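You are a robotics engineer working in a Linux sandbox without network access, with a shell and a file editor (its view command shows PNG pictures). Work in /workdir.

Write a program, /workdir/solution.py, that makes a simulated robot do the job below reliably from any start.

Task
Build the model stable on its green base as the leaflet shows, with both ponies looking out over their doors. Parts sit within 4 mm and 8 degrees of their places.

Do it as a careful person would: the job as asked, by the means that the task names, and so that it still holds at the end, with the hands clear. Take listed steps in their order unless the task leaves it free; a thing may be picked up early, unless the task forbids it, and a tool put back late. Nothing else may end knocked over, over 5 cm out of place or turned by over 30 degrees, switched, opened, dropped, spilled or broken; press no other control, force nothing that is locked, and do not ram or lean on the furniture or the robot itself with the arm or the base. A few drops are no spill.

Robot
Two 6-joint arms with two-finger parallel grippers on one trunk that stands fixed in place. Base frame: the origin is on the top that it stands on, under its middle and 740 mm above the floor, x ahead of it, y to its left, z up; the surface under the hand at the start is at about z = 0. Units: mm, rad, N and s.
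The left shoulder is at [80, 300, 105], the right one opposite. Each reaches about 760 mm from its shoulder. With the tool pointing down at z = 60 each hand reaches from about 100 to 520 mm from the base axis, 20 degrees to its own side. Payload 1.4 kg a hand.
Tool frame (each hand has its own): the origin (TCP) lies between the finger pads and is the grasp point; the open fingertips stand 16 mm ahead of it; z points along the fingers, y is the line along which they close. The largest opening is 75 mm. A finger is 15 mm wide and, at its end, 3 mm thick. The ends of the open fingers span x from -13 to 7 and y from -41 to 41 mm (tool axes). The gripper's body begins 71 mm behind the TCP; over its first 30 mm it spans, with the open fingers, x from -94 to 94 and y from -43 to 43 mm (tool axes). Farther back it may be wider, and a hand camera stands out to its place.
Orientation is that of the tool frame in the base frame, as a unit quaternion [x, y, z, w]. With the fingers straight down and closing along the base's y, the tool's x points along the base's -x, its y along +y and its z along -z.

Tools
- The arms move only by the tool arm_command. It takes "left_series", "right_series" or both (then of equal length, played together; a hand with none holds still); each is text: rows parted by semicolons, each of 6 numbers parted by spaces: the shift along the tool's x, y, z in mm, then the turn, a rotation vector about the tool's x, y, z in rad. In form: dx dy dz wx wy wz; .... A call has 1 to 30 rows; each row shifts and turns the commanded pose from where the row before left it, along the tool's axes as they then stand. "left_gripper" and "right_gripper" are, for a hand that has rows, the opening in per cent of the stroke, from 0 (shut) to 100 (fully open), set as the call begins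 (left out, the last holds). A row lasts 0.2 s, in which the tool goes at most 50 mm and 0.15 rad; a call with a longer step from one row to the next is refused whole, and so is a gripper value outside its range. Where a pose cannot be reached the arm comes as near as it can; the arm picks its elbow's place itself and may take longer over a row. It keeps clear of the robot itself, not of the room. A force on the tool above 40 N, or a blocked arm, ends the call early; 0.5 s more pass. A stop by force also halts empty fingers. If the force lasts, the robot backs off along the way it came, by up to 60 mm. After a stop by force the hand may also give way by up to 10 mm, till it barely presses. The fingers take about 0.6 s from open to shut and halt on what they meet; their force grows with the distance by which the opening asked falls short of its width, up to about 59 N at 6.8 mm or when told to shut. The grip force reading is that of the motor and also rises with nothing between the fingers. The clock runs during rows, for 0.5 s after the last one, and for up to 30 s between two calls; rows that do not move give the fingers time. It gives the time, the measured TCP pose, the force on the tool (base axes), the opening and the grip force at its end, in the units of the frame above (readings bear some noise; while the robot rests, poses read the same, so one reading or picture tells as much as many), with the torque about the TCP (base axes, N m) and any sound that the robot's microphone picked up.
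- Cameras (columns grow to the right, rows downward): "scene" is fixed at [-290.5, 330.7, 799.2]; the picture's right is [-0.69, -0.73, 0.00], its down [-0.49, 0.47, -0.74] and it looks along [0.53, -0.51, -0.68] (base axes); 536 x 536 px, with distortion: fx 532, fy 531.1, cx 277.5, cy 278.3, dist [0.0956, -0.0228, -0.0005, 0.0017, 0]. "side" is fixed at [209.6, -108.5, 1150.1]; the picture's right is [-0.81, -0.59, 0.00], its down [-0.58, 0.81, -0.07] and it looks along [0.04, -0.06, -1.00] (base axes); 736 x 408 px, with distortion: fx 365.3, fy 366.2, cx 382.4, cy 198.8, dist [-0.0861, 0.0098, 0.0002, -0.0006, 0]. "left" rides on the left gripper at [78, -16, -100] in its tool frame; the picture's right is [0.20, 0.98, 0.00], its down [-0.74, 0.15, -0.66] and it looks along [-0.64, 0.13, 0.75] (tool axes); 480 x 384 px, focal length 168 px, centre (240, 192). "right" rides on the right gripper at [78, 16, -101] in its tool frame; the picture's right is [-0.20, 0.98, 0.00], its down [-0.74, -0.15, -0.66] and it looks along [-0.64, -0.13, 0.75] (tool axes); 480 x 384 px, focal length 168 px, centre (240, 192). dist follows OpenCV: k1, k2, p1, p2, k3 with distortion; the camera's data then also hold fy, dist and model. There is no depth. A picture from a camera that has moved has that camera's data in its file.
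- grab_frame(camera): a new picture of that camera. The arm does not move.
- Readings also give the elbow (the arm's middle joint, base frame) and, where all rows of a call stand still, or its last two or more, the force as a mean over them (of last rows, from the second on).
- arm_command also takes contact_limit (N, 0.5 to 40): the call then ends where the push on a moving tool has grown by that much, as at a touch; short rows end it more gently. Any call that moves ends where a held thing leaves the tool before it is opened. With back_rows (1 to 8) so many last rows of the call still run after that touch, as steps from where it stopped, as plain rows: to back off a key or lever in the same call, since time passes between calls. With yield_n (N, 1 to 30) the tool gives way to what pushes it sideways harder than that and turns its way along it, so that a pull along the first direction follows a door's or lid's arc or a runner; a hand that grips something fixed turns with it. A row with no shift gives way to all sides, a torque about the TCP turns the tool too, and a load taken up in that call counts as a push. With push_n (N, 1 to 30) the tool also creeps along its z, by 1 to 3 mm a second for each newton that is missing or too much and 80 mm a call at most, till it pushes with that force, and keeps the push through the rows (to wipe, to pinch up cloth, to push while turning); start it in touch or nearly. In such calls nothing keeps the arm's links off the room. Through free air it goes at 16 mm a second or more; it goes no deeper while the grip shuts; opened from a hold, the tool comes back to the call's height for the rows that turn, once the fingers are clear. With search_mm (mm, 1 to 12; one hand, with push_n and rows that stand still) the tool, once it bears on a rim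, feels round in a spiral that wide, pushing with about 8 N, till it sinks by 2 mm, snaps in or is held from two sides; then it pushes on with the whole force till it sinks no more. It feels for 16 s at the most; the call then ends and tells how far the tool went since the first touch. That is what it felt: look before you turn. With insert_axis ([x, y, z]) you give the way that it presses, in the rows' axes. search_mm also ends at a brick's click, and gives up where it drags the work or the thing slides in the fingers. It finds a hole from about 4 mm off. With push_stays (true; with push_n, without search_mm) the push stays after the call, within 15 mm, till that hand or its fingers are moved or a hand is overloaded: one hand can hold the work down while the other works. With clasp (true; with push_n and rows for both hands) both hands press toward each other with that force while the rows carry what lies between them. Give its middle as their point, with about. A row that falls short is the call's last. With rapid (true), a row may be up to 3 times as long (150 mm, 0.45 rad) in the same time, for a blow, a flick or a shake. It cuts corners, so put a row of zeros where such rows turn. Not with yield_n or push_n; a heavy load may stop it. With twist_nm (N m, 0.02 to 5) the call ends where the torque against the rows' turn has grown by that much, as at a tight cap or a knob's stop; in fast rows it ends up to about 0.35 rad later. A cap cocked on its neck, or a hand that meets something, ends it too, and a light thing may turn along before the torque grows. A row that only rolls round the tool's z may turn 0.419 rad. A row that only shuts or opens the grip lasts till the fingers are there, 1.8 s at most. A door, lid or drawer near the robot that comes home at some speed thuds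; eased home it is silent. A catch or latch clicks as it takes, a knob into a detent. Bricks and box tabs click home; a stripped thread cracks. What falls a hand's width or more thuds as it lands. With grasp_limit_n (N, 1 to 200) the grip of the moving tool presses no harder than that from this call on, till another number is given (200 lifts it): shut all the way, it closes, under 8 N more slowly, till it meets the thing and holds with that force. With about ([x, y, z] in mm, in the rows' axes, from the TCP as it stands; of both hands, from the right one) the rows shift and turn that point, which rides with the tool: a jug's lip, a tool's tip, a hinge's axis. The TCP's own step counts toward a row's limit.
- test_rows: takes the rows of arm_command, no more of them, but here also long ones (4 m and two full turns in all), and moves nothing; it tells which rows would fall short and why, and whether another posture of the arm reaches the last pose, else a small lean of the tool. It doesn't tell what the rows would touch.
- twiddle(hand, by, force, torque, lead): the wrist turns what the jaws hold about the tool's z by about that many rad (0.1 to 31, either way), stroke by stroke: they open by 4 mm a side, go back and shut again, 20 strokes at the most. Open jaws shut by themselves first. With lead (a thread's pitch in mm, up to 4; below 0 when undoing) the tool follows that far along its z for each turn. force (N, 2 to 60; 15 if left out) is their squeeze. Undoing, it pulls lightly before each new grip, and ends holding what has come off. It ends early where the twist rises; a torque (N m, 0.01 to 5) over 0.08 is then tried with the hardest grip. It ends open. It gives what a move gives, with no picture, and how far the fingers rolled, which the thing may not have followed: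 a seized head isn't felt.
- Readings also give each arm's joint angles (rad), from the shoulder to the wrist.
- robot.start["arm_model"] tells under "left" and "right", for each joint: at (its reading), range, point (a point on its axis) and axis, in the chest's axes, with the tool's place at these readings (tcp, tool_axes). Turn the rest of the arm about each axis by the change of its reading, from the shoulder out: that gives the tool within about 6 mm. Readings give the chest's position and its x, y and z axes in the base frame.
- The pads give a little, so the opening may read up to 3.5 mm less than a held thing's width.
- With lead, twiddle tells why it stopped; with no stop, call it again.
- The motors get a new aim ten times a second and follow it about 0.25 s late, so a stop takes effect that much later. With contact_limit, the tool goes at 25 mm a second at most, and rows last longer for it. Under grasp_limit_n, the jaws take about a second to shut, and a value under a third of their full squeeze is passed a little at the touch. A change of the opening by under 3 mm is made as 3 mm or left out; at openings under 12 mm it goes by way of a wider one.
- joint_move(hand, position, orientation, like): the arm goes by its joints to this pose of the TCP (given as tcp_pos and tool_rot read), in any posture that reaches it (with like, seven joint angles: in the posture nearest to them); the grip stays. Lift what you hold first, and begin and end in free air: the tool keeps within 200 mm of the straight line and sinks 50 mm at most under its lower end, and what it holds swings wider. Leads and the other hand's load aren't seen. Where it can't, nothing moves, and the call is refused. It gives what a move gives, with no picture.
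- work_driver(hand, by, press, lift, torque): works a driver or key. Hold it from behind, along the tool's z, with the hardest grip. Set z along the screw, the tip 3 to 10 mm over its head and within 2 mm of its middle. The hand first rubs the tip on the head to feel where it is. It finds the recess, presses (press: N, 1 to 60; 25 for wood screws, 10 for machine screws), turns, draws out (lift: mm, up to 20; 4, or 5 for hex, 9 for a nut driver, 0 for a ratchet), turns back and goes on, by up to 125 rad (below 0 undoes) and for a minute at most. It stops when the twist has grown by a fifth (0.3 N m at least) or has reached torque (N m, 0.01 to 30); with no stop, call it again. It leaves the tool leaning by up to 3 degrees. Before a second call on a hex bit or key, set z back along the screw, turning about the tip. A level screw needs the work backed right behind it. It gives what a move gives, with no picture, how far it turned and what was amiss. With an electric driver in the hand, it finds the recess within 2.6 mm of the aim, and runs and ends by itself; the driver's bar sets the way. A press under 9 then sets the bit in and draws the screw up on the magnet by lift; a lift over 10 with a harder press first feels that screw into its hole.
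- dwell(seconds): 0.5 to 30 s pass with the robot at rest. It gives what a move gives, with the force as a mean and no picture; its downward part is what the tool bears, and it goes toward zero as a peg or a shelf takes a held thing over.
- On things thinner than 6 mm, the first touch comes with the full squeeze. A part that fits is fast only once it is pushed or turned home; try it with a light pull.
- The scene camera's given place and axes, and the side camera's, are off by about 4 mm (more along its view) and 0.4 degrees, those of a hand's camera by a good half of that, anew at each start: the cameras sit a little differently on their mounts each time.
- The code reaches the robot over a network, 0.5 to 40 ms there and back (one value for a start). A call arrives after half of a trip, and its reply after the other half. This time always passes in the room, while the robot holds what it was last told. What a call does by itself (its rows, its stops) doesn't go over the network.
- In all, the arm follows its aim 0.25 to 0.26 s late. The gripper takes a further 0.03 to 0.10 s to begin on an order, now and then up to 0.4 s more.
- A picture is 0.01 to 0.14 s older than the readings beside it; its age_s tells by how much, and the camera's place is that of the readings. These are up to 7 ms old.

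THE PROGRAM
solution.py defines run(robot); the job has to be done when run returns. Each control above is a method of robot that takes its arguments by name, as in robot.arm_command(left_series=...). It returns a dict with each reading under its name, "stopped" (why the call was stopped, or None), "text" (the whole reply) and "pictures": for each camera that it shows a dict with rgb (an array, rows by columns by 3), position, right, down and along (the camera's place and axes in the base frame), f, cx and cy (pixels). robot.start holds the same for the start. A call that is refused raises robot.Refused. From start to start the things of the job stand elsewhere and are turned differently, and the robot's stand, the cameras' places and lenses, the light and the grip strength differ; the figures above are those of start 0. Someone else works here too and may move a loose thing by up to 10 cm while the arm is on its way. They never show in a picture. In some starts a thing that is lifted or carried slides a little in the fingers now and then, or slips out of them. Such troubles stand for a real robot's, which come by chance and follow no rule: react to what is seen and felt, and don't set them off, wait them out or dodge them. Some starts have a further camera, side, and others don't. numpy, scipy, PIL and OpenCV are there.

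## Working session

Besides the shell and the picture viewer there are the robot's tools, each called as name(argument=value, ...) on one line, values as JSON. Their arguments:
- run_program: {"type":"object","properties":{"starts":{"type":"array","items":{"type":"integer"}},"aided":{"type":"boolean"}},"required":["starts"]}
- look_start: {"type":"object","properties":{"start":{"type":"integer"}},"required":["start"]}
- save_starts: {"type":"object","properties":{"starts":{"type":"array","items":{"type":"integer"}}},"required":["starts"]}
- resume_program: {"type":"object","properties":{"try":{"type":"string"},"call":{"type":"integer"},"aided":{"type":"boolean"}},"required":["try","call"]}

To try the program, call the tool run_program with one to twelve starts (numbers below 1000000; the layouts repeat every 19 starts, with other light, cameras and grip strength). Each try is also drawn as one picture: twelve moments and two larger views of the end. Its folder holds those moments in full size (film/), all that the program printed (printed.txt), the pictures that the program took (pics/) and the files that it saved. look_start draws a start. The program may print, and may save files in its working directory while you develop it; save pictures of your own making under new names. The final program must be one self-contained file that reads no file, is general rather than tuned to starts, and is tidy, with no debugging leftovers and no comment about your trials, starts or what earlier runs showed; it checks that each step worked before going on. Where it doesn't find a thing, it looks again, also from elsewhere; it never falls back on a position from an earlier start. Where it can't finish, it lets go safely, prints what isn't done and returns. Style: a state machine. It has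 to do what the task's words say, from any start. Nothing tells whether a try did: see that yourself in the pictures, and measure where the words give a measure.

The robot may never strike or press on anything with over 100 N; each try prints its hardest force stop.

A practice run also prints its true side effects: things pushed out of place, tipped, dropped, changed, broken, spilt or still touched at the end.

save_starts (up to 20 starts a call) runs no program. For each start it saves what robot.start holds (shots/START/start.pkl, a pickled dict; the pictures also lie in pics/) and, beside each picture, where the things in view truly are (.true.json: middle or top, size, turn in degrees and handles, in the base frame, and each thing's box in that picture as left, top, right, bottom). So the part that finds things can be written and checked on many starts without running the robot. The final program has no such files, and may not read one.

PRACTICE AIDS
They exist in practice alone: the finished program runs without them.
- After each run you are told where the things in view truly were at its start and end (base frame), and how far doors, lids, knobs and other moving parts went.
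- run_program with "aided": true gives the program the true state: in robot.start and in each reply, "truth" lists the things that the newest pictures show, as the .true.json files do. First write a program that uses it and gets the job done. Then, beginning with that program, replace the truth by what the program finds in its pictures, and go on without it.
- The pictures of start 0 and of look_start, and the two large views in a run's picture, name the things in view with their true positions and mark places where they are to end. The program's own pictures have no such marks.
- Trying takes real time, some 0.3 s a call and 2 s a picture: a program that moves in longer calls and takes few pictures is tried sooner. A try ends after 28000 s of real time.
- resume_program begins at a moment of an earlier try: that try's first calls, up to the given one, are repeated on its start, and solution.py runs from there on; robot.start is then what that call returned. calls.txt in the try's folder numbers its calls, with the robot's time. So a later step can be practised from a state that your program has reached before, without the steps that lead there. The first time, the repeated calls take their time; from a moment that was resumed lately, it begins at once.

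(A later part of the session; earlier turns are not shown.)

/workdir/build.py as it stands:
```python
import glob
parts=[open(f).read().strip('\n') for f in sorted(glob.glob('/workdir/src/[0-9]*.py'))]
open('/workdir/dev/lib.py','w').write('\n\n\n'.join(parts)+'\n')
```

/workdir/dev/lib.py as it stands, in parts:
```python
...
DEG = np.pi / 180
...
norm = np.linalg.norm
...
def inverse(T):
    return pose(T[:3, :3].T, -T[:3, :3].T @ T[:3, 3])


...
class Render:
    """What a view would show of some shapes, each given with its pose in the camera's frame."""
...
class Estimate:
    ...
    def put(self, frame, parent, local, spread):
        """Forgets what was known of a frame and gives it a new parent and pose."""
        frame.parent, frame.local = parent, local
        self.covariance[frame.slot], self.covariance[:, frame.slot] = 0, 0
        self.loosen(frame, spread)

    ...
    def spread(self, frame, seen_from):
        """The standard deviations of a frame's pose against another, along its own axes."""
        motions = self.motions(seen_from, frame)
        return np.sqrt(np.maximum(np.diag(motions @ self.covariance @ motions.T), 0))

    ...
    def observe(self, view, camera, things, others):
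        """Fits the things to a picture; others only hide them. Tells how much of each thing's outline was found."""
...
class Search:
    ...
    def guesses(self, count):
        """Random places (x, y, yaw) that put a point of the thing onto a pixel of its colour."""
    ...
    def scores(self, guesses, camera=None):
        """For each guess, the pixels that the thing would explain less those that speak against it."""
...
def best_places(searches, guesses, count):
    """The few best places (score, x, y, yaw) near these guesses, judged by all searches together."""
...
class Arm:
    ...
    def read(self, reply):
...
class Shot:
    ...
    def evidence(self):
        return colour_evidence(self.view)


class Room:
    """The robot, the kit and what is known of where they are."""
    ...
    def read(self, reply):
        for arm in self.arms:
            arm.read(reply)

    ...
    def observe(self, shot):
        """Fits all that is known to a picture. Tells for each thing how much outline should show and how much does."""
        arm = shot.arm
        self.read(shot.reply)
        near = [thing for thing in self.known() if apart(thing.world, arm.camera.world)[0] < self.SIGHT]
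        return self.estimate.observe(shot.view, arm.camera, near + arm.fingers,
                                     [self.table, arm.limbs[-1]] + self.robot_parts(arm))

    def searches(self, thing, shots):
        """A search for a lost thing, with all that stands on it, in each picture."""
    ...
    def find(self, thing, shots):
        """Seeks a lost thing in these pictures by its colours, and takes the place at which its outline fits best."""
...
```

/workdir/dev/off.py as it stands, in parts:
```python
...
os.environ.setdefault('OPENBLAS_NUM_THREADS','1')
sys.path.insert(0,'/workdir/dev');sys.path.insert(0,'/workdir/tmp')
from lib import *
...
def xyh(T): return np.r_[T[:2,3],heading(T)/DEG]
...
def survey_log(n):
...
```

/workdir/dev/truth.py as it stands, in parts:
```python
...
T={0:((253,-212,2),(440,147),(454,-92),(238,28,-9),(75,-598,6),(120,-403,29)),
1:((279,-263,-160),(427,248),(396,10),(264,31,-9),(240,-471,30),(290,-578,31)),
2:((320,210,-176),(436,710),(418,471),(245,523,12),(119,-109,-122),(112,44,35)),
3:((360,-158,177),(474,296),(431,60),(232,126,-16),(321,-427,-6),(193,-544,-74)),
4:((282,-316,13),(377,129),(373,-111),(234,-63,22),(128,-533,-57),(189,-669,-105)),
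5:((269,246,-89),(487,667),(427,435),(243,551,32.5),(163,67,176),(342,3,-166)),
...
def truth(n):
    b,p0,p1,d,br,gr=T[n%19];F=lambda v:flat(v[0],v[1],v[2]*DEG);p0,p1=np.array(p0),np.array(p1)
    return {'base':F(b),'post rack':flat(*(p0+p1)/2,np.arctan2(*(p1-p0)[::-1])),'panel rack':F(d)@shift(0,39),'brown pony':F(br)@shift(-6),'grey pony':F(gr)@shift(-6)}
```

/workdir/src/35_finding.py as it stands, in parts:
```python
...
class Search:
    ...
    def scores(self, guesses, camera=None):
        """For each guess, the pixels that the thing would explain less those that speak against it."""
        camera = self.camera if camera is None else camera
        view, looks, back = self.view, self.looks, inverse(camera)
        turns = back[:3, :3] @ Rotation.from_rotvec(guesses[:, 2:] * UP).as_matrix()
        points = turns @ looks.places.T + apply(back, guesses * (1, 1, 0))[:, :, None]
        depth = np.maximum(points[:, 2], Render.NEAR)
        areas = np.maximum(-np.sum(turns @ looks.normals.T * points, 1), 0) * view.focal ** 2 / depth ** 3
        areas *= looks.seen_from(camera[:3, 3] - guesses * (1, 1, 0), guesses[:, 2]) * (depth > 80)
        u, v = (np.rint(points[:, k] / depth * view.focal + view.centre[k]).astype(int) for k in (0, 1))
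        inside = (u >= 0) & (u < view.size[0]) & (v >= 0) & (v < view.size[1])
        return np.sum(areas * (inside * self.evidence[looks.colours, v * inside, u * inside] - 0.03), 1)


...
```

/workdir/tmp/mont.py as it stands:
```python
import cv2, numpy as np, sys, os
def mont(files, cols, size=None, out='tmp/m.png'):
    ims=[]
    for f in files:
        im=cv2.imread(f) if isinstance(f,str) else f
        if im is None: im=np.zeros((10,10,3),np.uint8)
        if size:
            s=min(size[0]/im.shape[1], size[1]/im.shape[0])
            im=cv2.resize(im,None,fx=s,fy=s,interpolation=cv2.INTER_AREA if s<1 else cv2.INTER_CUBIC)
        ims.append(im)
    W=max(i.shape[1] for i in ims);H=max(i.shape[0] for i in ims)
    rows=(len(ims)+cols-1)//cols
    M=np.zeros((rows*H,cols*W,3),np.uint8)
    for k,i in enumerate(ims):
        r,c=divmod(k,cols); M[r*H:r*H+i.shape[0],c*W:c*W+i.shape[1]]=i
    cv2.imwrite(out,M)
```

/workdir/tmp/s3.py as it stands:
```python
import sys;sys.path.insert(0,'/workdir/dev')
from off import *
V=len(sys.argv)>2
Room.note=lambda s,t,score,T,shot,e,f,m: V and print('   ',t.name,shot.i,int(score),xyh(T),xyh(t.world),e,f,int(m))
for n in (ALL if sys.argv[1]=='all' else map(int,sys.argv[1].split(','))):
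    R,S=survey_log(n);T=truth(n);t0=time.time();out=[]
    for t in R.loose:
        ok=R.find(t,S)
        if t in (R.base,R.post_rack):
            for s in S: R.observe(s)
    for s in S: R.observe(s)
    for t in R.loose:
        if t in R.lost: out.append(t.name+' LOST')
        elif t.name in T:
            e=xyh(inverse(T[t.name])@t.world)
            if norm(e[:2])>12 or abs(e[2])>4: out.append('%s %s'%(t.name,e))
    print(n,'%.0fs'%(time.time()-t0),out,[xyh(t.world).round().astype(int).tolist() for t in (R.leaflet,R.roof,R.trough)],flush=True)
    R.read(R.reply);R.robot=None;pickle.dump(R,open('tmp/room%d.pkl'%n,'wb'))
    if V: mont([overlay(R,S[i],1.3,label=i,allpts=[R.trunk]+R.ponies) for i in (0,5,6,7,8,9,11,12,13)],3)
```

```bash
cd /workdir; cat > tmp/s5.py <<'EOF'
import sys;sys.path.insert(0,'/workdir/dev')
from off import *
Room.note=lambda *a:None
for n in (0,3):
    R,S=survey_log(n);T=truth(n)
    R.find(R.base,S)
    for s in S: R.observe(s)
    for t in (R.leaflet,R.post_rack,R.ponies[0]):
        se=R.searches(t,S)
        print(n,t.name,xyh(T[t.name]) if t.name in T else '')
        for s,x in se.items():
            b=best_places([x],x.guesses(2000),2)
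            if len(b): print('  ',s.i,b[0,0].round(),b[0,1:]*[1,1,1/DEG],[int(y.scores(b[:1,1:])[0]) for y in se.values()])
EOF
python tmp/s5.py
```

```text
0 leaflet 
   0 428.0 [ 535.  -241.8   12.1] [428, -65, -8028, 0, 0, -1597, 737, -38, 2270, -5300, -11017, -11703, 5154, 2466]
   1 1202.0 [ 498.8 -138.4   19.3] [-127, 1201, -8162, 0, 0, -4, 906, -1456, -3503, -12762, -1240, -9755, 297, 121]
   3 268.0 [651.3 876.5 109.1] [-17020, -809, -170, 267, -265, -206, -20717, -74, -8357, 0, 0, 0, -24335, -82]
   4 311.0 [697.4 940.2 128.6] [-9745, -94, -81, 27, 310, 347, -11586, -78, -3848, 0, 0, 0, -24600, 89]
   5 1909.0 [ 14.  338.   32.2] [-43587, -21492, -1377, 0, -11459, 1908, -30364, -7687, 0, 0, 0, 0, 0, -10454]
   6 1164.0 [ 535.5 -211.9   20.2] [220, 444, -7506, 0, 0, -786, 1163, 74, -375, -7663, -6906, -9191, 1741, 2781]
   7 3659.0 [  48.  -282.2  -44.8] [-7144, -8316, 0, 0, 0, 0, -8548, 3659, -9407, 0, -830, 0, -2019, -12577]
   8 6447.0 [  23.6 -142.8   33.7] [0, 0, 0, 0, 0, 0, 0, -56527, 6446, -127, -128, 0, -5112, -41471]
   9 731.0 [  -12.8 -1021.4   -29.7] [-317, 0, 0, 0, 0, 0, -286, 0, -16008, 730, -163, 375, -4530, 0]
   10 1411.0 [  27.5 -204.9    4.5] [-1208, 0, 0, 0, 0, 0, -1880, -29560, -41, -4457, 1410, -111, 0, -20356]
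   11 3710.0 [ 180.  -155.5  -18.7] [-7750, -16422, 0, 0, 0, -5928, -11260, -30318, -66003, -35293, -446, 3709, -45618, -13962]
   12 6228.0 [ 529.2 -280.4    1.2] [8, -190, -5071, 0, 0, -2636, 785, -395, 1187, -2014, -11238, -9605, 6227, 5054]
   13 5277.0 [ 530.4 -278.    -0.5] [105, -753, -6044, 0, 0, -2738, 914, -333, 1267, -2110, -10837, -9389, 5958, 5276]
0 post rack [447.   27.5 -86.6]
   0 231.0 [ 498.5 -110.4   84.7] [231, -167, -1734, 0, 0, -585, 150, -298, -513, -2896, 0, -102, -1311, -72]
   1 1087.0 [489.5  45.8  71.7] [-524, 1086, -2635, 0, -563, -496, -546, -92, -614, -1498, 0, 0, -588, -592]
   2 96.0 [260.8 826.   70.9] [0, -60, 95, -9, -33, -8, 0, -583, -4257, 0, 0, 0, 0, -488]
   3 131.0 [434.1 882.7 108.4] [-2640, -339, -47, 130, -439, -1462, -2135, -474, -2060, 0, 0, 0, 0, -398]
   4 171.0 [606.4 872.9  33.4] [-1801, 115, -20, 41, 171, 180, -1491, -15, -460, 0, 0, 0, -5244, -3]
   5 661.0 [473.9 -13.6 -77.2] [143, 444, -1723, 0, 0, 660, 191, -267, -1119, -1782, 0, 0, -1070, 9]
   6 563.0 [451.1  31.2 -86.7] [-2, 578, -2461, 0, 0, 1249, 563, -197, 111, -1837, 0, 0, -97, -62]
   7 652.0 [ 539.9 -318.1 -114.7] [-39, -251, -271, 0, 0, -1718, -356, 652, -49, -301, -2236, -2545, 666, 206]
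   8 2237.0 [470.9   3.5  99.8] [-202, -393, -1889, 0, 0, -1196, -332, -7, 2237, -1865, 0, 0, 836, 189]
   9 369.0 [ 596.3 -471.6  -28.9] [-22, -162, 0, 0, 0, -872, -191, -26, -53, 368, -394, 233, 61, 183]
   10 82.0 [  19.9 -318.3  132.2] [-572, 0, 0, 0, 0, 0, -918, 0, -268, -43, 82, -73, -116, 0]
   11 915.0 [ 558.  -444.5  159.7] [-40, -329, 0, 0, 0, -3057, -613, -1276, -351, -459, -562, 914, -284, -1434]
   12 2043.0 [ 535.9 -111.6  119.3] [113, -213, -736, 0, 0, -1428, -82, -256, -217, -2459, 0, -672, 2043, 259]
   13 1342.0 [ 621.7 -380.2   26.7] [-28, -125, -1805, 0, 0, -503, -99, -9, 3, 86, -1816, 150, 244, 1342]
0 brown pony [  69.  -598.6    6. ]
   0 70.0 [ 105.8 -418.3 -138.3] [69, -409, 0, 0, 0, 0, 44, -229, -359, -2181, -2410, -267, -575, 0]
   6 86.0 [ 111.  -417.4 -132.9] [43, -459, 0, 0, 0, 0, 86, -223, -315, -2449, -2114, -261, -643, 0]
   9 895.0 [  78.  -605.8    1.9] [-14, 0, 0, 0, 0, 0, -17, 0, -549, 894, 268, 568, -645, 0]
   10 286.0 [  77.8 -606.8   -0.7] [-14, 0, 0, 0, 0, 0, -17, 0, -551, 754, 286, 528, -646, 0]
   11 606.0 [  78.6 -606.1    4.1] [-14, 0, 0, 0, 0, 0, -17, 0, -542, 832, 271, 605, -635, 0]
3 leaflet 
   0 239.0 [ 446.1 -135.4   48. ] [239, 0, 0, 0, 0, -342, -247, -2769, -7556, -10402, -1912, -8792, -8256, -3820]
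   3 54.0 [324.4 892.4 158.6] [0, -4244, -2380, 54, -744, -2818, 0, -817, -12521, 0, 0, 0, 0, -776]
   4 310.0 [ 622.8 1010.5  116.3] [-8322, -592, -147, -157, 310, 109, -10729, -193, -3175, 0, 0, 0, -21206, -105]
   5 2435.0 [123.5  97.3  12.9] [-56087, -32486, -51, 0, 0, 2435, -38200, -15607, -19787, 0, 0, 0, -4126, -27444]
   6 1174.0 [613.5  66.6 -90.9] [-236, -1028, -9598, 0, 0, -1510, 1174, 0, 0, 0, 0, 0, 0, 0]
   7 4135.0 [ 430.6 -111.7  -88.2] [-2483, -7994, -4237, 0, 0, -11193, -7572, 4135, -35, 0, 0, 0, 6, -9321]
   8 984.0 [ 468.8 -101.1  -43.4] [-466, -2744, -12050, 0, 0, -14457, -1436, -2316, 983, -5397, -356, -5394, 1214, -1391]
   9 426.0 [  33.6 -267.7  -70.3] [-7201, -5527, 0, 0, 0, 0, -9804, -28238, -25316, 426, 0, 0, -15720, -7049]
   11 2634.0 [ 119.2 -168.9  -10.5] [-10549, -7559, 0, 0, 0, 0, -16542, -45961, -68199, -36769, -1130, 2633, -49956, -19589]
   12 5268.0 [ 521.7 -147.4    6. ] [-210, -627, -12698, 0, 0, -1061, 697, -377, 938, -6710, -8912, -9602, 5267, 1590]
   13 3868.0 [393.6 -66.3 -80.9] [-5516, -10057, -5177, 0, 0, -10724, -10200, -3987, 0, 0, 0, 0, 0, 3868]
3 post rack [ 452.5  178.  -100.3]
   0 660.0 [494.1 182.3 -85.6] [659, 119, -1919, -941, -901, -697, 469, -153, -1334, -2256, 0, 0, -2329, -283]
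   1 779.0 [446.3 181.9  80.6] [-471, 778, -467, -427, -566, 2045, 199, -7, 298, -357, 0, 0, -429, 142]
   2 969.0 [579.  217.5 -15.2] [-335, 35, 968, -82, -1160, 261, -293, -33, -243, -2146, 0, 0, -672, -55]
   3 50.0 [250.7 861.4 -85.5] [0, -445, -1616, 50, -611, -2227, 0, -603, -692, 0, 0, 0, 0, -318]
   4 94.0 [533.6 928.2  66.2] [-764, 0, -6, -80, 94, 65, -500, -3, -59, 0, 0, 0, -1261, -53]
   5 1460.0 [556.9  77.    9.9] [-52, 22, -1321, 0, -450, 1460, 326, -273, -840, -2429, 0, 0, -2160, -330]
   6 614.0 [552.3 -39.2 -70.7] [-5, 27, -3143, 0, 0, 382, 614, -154, -476, -1484, -115, -699, -392, 71]
   7 1240.0 [ 606.9 -309.9    0. ] [-34, -152, -1854, 0, 0, -440, -106, 1240, 105, 8, -618, -204, 119, 307]
   8 1112.0 [464.8 177.4  73.8] [-522, 295, -1235, -416, -489, 1493, 149, -28, 1112, -824, 0, 0, -318, 79]
   9 577.0 [ 580.9 -299.2   19. ] [-32, -138, -1629, 0, 0, -433, -248, -758, 205, 576, -471, -201, 212, -528]
   10 22.0 [ -45.8 -889.9 -117.4] [-73, 0, 0, 0, 0, 0, -77, 0, 0, -60, 22, 40, -137, 0]
   11 626.0 [  68.7 -835.7  -82.5] [-15, 0, 0, 0, 0, 0, -15, 0, -2481, 192, -94, 626, -2244, 0]
   12 1660.0 [544.8 -74.6 -97.9] [23, -124, -2416, 0, 0, -89, 88, 153, 419, -1296, -859, -1263, 1660, 444]
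   13 858.0 [ 578.7 -106.6   40. ] [-22, -85, -1458, 0, 0, -168, 44, 616, 13, -173, 0, -100, 847, 858]
3 brown pony [ 315.  -426.4   -6. ]
   0 29.0 [ 322.3 -435.4  137.3] [28, -137, 0, 0, 0, 0, 23, -148, -199, -278, -1135, -870, -281, -302]
   3 11.0 [228.  729.1 134.3] [0, -100, -388, 11, -294, -694, 0, -74, -400, 0, 0, 0, 0, -112]
   6 53.0 [ 309.6 -433.4   40.5] [7, -183, 0, 0, 0, 0, 52, -252, -412, -395, -1312, -1189, -622, -524]
   8 519.0 [ 192.1 -537.3  121.4] [-187, -934, 0, 0, 0, 0, -189, 0, 519, -518, -478, -791, -343, 0]
   9 295.0 [ 315.7 -427.5   -3.6] [23, -173, 0, 0, 0, 0, 41, -212, 315, 294, 303, -100, 241, -414]
   10 708.0 [ 308.4 -427.7  177.9] [-77, -180, 0, 0, 0, 0, -35, -222, -70, 19, 707, 94, -169, -474]
   11 352.0 [ 300.3 -425.6    2.6] [-39, -205, 0, 0, 0, 0, -20, -248, -124, -134, 233, 351, -379, -448]
   12 505.0 [ 319.3 -425.6  174.9] [-16, -159, 0, 0, 0, 0, 10, -191, 265, 213, -162, -230, 505, -379]
```

```bash
cd /workdir; python - <<'EOF'
p='/workdir/src/35_finding.py';s=open(p).read()
s=s.replace("* view.focal ** 2 / depth ** 3","* view.focal ** 2 / norm(points, axis=1) ** 3").replace(" * (depth > 80)","")
s=s.replace("inside = (u >= 0) &","inside = (depth > Render.NEAR) & (u >= 0) &")
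s=s.replace("np.sum(areas * (inside * self.evidence[looks.colours, v * inside, u * inside] - 0.03), 1)","np.sum(areas * inside * (self.evidence[looks.colours, v * inside, u * inside] - 0.02), 1)")
open(p,'w').write(s)
EOF
python build.py;(python tmp/s3.py 0,1,2,3,4,5,6,7,8 > tmp/o1.txt 2>&1 & python tmp/s3.py 9,10,11,12,13,14,16,17,18 > tmp/o2.txt 2>&1; wait); cat tmp/o1.txt tmp/o2.txt
```

```text
0 18s ['post rack [107.4 123.1  92.4]', 'brown pony [   9.7   -2.3 -179. ]', 'grey pony LOST'] [[545, -299, 1], [376, -507, -96], [202, -648, -11]]
1 18s [] [[515, -222, 12], [502, -611, -110], [86, -507, -107]]
2 16s [] [[548, 218, 0], [360, -58, -91], [155, -223, -39]]
3 16s [] [[546, -138, -2], [564, -510, 149], [265, -527, -158]]
4 16s ['base [12.2  8.1  2.4]', 'post rack [-14.8  -1.8   2.1]', 'brown pony [ 6.1 17.4  1.6]', 'grey pony [-13.4  22.5   2.4]'] [[537, -112, 13], [557, -590, 36], [278, -517, 80]]
5 15s ['panel rack [  9.8 -12.5  -1.1]', 'post rack [  6.   16.6 179. ]', 'brown pony [  -5.4    4.5 -179.8]'] [[74, -593, 179], [519, -60, -107], [215, -199, -66]]
6 16s ['post rack [  0.3   0.4 179.8]'] [[546, -194, -6], [531, -619, -60], [439, -346, 64]]
7 16s ['base [  8.2 -16.1  -1.3]', 'brown pony [ 12.3 -14.3  -1. ]', 'grey pony [ -8.3 -11.6 179.2]'] [[546, -244, 1], [366, -640, 1], [299, -509, 95]]
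8 16s ['base [-4.  14.4  1.2]', 'brown pony [ -15.8   11.9 -178.8]', 'grey pony [-134.4  844.5    5.5]'] [[538, 198, 0], [438, -153, -176], [159, -839, -180]]
9 19s ['post rack [13.5  4.7 -1.3]'] [[565, -351, -5], [416, -546, -86], [294, -740, 159]]
10 20s ['brown pony [11.4  6.6 -0.7]', 'grey pony [15.8 -8.4  0.8]'] [[565, -214, 3], [569, -626, 109], [102, -653, 76]]
11 17s ['leaflet LOST', 'grey pony [  -3.2    1.5 -179.8]'] [[0, 0, 0], [449, -617, -145], [237, -652, -44]]
12 16s ['brown pony LOST'] [[549, -267, 1], [547, -626, 14], [292, -464, 76]]
13 16s ['base [13.8 -7.5 -2.1]', 'post rack [17.5  6.8 -2.7]', 'brown pony [  9.6 -21.9  -2.2]', 'grey pony [  0.4 -20.  177.8]'] [[542, -140, 2], [524, -601, 136], [326, -659, 102]]
14 13s ['base [-10.1   9.2  -2.1]', 'panel rack [ 19.6 -11.5  -1.9]', 'post rack LOST'] [[547, 257, 3], [524, -166, 44], [276, 3, 1]]
16 18s ['leaflet LOST', 'brown pony [   0.4   -3.  -179.1]'] [[0, 0, 0], [465, -616, 98], [170, -606, 172]]
17 14s ['brown pony [   0.6    0.9 -178.9]', 'grey pony [  -1.5   -1.5 -178.7]'] [[506, 253, 0], [345, -166, 83], [45, -112, 15]]
18 16s [] [[467, 265, -4], [390, -172, -178], [369, -2, 146]]
```

```bash
cd /workdir; cat > tmp/s5.py <<'EOF'
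import sys;sys.path.insert(0,'/workdir/dev')
from off import *
Room.note=lambda *a:None
for n in (4,13,14,7):
    R,S=survey_log(n);T=truth(n)
    for free in (0,1):
        R,S=survey_log(n)
        for t in R.loose:
            if t.name in T: R.estimate.put(t,None,T[t.name],(1+30*free)*R.ON_TABLE*[1,1,1,1,1,.5]);R.lost.remove(t)
        if free:
            for a,b in zip(R.arms,old): a.tool.errors=b.tool.errors;a.camera.local=b.camera.local
        for rep in range(2-free):
            o=[]
            for i in ((13,12,8,7,9,10,11,6,0,5,1,2,3,4) if n!=14 else (0,6,5,1,2,3,4,7,13,12,8,9,10,11)):
                r=R.observe(S[i]);o.append((i,*np.sum([v for t,v in r.items() if t.name!='finger']+[(0,0)],0).tolist()))
        old=R.arms
        print(n,free,o);print('   ',[a.tool.errors[:12]/DEG for a in R.arms],[xyh(inverse(T[t.name])@t.world) for t in (R.base,R.post_rack,R.panel_rack)],R.estimate.spread(R.base,R.table if 0 else R.arms[0].tool)[:2])
EOF
python tmp/s5.py
```

```text
4 0 [(13, 1236, 997), (12, 319, 257), (8, 1086, 861), (7, 1070, 923), (9, 383, 298), (10, 144, 94), (11, 44, 3), (6, 1103, 985), (0, 799, 747), (5, 220, 190), (1, 612, 484), (2, 0, 0), (3, 0, 0), (4, 0, 0)]
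    [array([ 2.2,  0.4, -0.1,  2.3,  0.7, -0.8,  0. ,  0.3,  0.1,  0.8,  0. ,  0. ]), array([ 0.6, -1.3,  0.2, -1.6, -0.9,  0.5, -0. , -0.2,  0. ,  0.7, -0. , -0. ])] [array([5.8, 1. , 1.2]), array([-4.5,  0.2,  0.9]), array([1.9, 1.3, 1.1])] [3.9 1.9]
4 1 [(13, 1244, 1022), (12, 320, 262), (8, 1088, 859), (7, 1072, 922), (9, 382, 319), (10, 143, 108), (11, 47, 12), (6, 907, 792), (0, 814, 762), (5, 220, 195), (1, 591, 475), (2, 0, 0), (3, 0, 0), (4, 0, 0)]
    [array([ 3. , -0.7,  0.7,  2.7,  0.5, -1.2,  0. ,  0.2,  0.2,  0.7,  0. ,  0. ]), array([ 1.7, -0.4, -0.3, -1.9, -1.3,  0.4, -0. , -0.1, -0. ,  0.7, -0. , -0. ])] [array([12.3,  6.5,  2.3]), array([-13.2,  -1.5,   2.2]), array([3.4, 6.6, 2.2])] [4.4 2.3]
13 0 [(13, 961, 797), (12, 407, 372), (8, 1071, 902), (7, 729, 669), (9, 414, 194), (10, 140, 15), (11, 40, 19), (6, 1162, 985), (0, 779, 689), (5, 334, 216), (1, 1137, 990), (2, 46, 13), (3, 0, 0), (4, 0, 0)]
    [array([-0.9, -1.4,  0.2, -2. , -0.3, -2.8, -0. , -0.2, -0. , -0.2, -0. , -0. ]), array([-0.8,  1.6, -0.6,  2.2,  0.3, -2. ,  0. , -0.1,  0. ,  0.4,  0. ,  0. ])] [array([ 2.5, -2.1, -0.5]), array([ 3.2,  3.7, -0.9]), array([ 2.7, -0.5, -1. ])] [2.3 3.6]
13 1 [(13, 957, 798), (12, 391, 363), (8, 1070, 910), (7, 740, 672), (9, 419, 380), (10, 175, 171), (11, 52, 49), (6, 1159, 996), (0, 773, 689), (5, 337, 236), (1, 1128, 982), (2, 36, 34), (3, 0, 0), (4, 0, 0)]
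    [array([-2.5, -0. , -0.6, -2.8, -0.5, -2.9, -0. , -0.1, -0.2, -0.1, -0. , -0. ]), array([-2.4,  0.1,  0.3,  2.8,  0.4, -2.2, -0. , -0.2,  0.1,  0.7,  0. ,  0. ])] [array([14.2, -6.8, -2.1]), array([17.7,  7.2, -2.6]), array([  3.8, -11.2,  -2.4])] [2.6 4.1]
14 0 [(0, 467, 427), (6, 333, 301), (5, 1148, 997), (1, 1121, 971), (2, 905, 713), (3, 854, 683), (4, 890, 661), (7, 196, 160), (13, 231, 195), (12, 0, 0), (8, 84, 76), (9, 0, 0), (10, 0, 0), (11, 0, 0)]
    [array([-0. , -1.5,  0.3, -2.1, -0.1,  0.1,  0. , -0. , -0. ,  0.3, -0. , -0. ]), array([-2.4,  0.2, -0.1,  0.7, -1.2, -0. ,  0. ,  0.1,  0. ,  0.3,  0. ,  0. ])] [array([-7.8,  1. , -0.7]), array([ 0.8,  8.2, -0.1]), array([ 8.5, -2.8, -0.2])] [1.8 1.7]
14 1 [(0, 496, 394), (6, 362, 269), (5, 1159, 789), (1, 1098, 686), (2, 946, 624), (3, 823, 434), (4, 869, 446), (7, 196, 144), (13, 232, 198), (12, 0, 0), (8, 76, 71), (9, 0, 0), (10, 0, 0), (11, 0, 0)]
    [array([-1.1, -0.2, -0.5, -2.3,  0. ,  0.2, -0. ,  0.1, -0.1,  0.3, -0. , -0. ]), array([-2.8, -0.4,  0.2,  0.9, -1.1,  0.3, -0. ,  0. ,  0.1,  0.4,  0. ,  0. ])] [array([-11.7,   7.3,  -1.7]), array([27.8, 19.1, -1.2]), array([18.4, -9.5, -1.4])] [2.  1.9]
7 0 [(13, 1418, 1286), (12, 434, 359), (8, 871, 675), (7, 1239, 1141), (9, 422, 230), (10, 127, 49), (11, 179, 105), (6, 1019, 897), (0, 1004, 916), (5, 357, 321), (1, 495, 423), (2, 62, 58), (3, 0, 0), (4, 0, 0)]
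    [array([-0.6, -0.2,  0.2,  0.5, -1.4, -1.4, -0. , -0.2,  0. ,  0.5,  0. ,  0. ]), array([-1.5,  1.1, -0.3,  2.9, -0.5, -0.6,  0. ,  0.3,  0.2,  0.6,  0. ,  0. ])] [array([ 1.3, -7.1, -0.6]), array([-0.6, -2.1, -0.6]), array([-2.6,  3.7, -1.3])] [2.3 3.7]
7 1 [(13, 1455, 1185), (12, 512, 305), (8, 978, 590), (7, 1276, 1084), (9, 456, 386), (10, 140, 121), (11, 201, 188), (6, 996, 660), (0, 993, 730), (5, 385, 71), (1, 443, 92), (2, 55, 14), (3, 0, 0), (4, 0, 0)]
    [array([-1.8,  0. ,  0.3,  0.7, -1.8, -1.6,  0. , -0.1,  0.1, -0.1,  0. ,  0. ]), array([-1.5, -0.8,  0.9,  3.6, -0. ,  0.2, -0. ,  0.2,  0.3,  0.7,  0. ,  0. ])] [array([  8.8, -16.1,  -1.4]), array([12.3, 13.1, 14.1]), array([-9.2,  2.2, -2. ])] [2.8 4.4]
```

```bash
cd /workdir; ls; wc -l src/*.py; ls dev tmp runs | head -120
```

```text
build.py
dev
pics
runs
shots
solution.py
src
start0
tmp
  161 src/10_math.py
  219 src/20_shapes.py
  337 src/30_vision.py
  130 src/35_finding.py
  150 src/40_space.py
  124 src/50_arm.py
  128 src/60_room.py
 1249 total
dev:
__pycache__
ba.py
exp.py
fit.py
k.py
lib.py
off.py
truth.py
v0.py
x.py

runs:
002_start0
003_start0
004_start0
005_start0
006_start3
007_start0
007_start3
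008_start3
009_start3
010_start4
011_start4
012_start4
013_start7
014_start0
014_start1
014_start2
014_start3
014_start4
014_start5
014_start6
014_start8
014_start9
015_start10
015_start11
015_start12
015_start13
015_start14
015_start16
015_start17
015_start18

tmp:
c2.pkl
c2.py
c3.py
c4.py
cams.pkl
cb.py
e1.pkl
f1.py
f2.py
f3.py
f4.py
g1.py
k0.py
k1.py
m.png
m1.png
m2.png
mont.py
o1.txt
o2.txt
rect.py
room0.pkl
room1.pkl
room10.pkl
room11.pkl
room12.pkl
room13.pkl
room14.pkl
room16.pkl
room17.pkl
room18.pkl
room2.pkl
room3.pkl
room4.pkl
room5.pkl
room6.pkl
room7.pkl
room8.pkl
room9.pkl
s1.py
s2.py
s3.py
s4.py
s5.py
show.py
t.py
zoom.py
```

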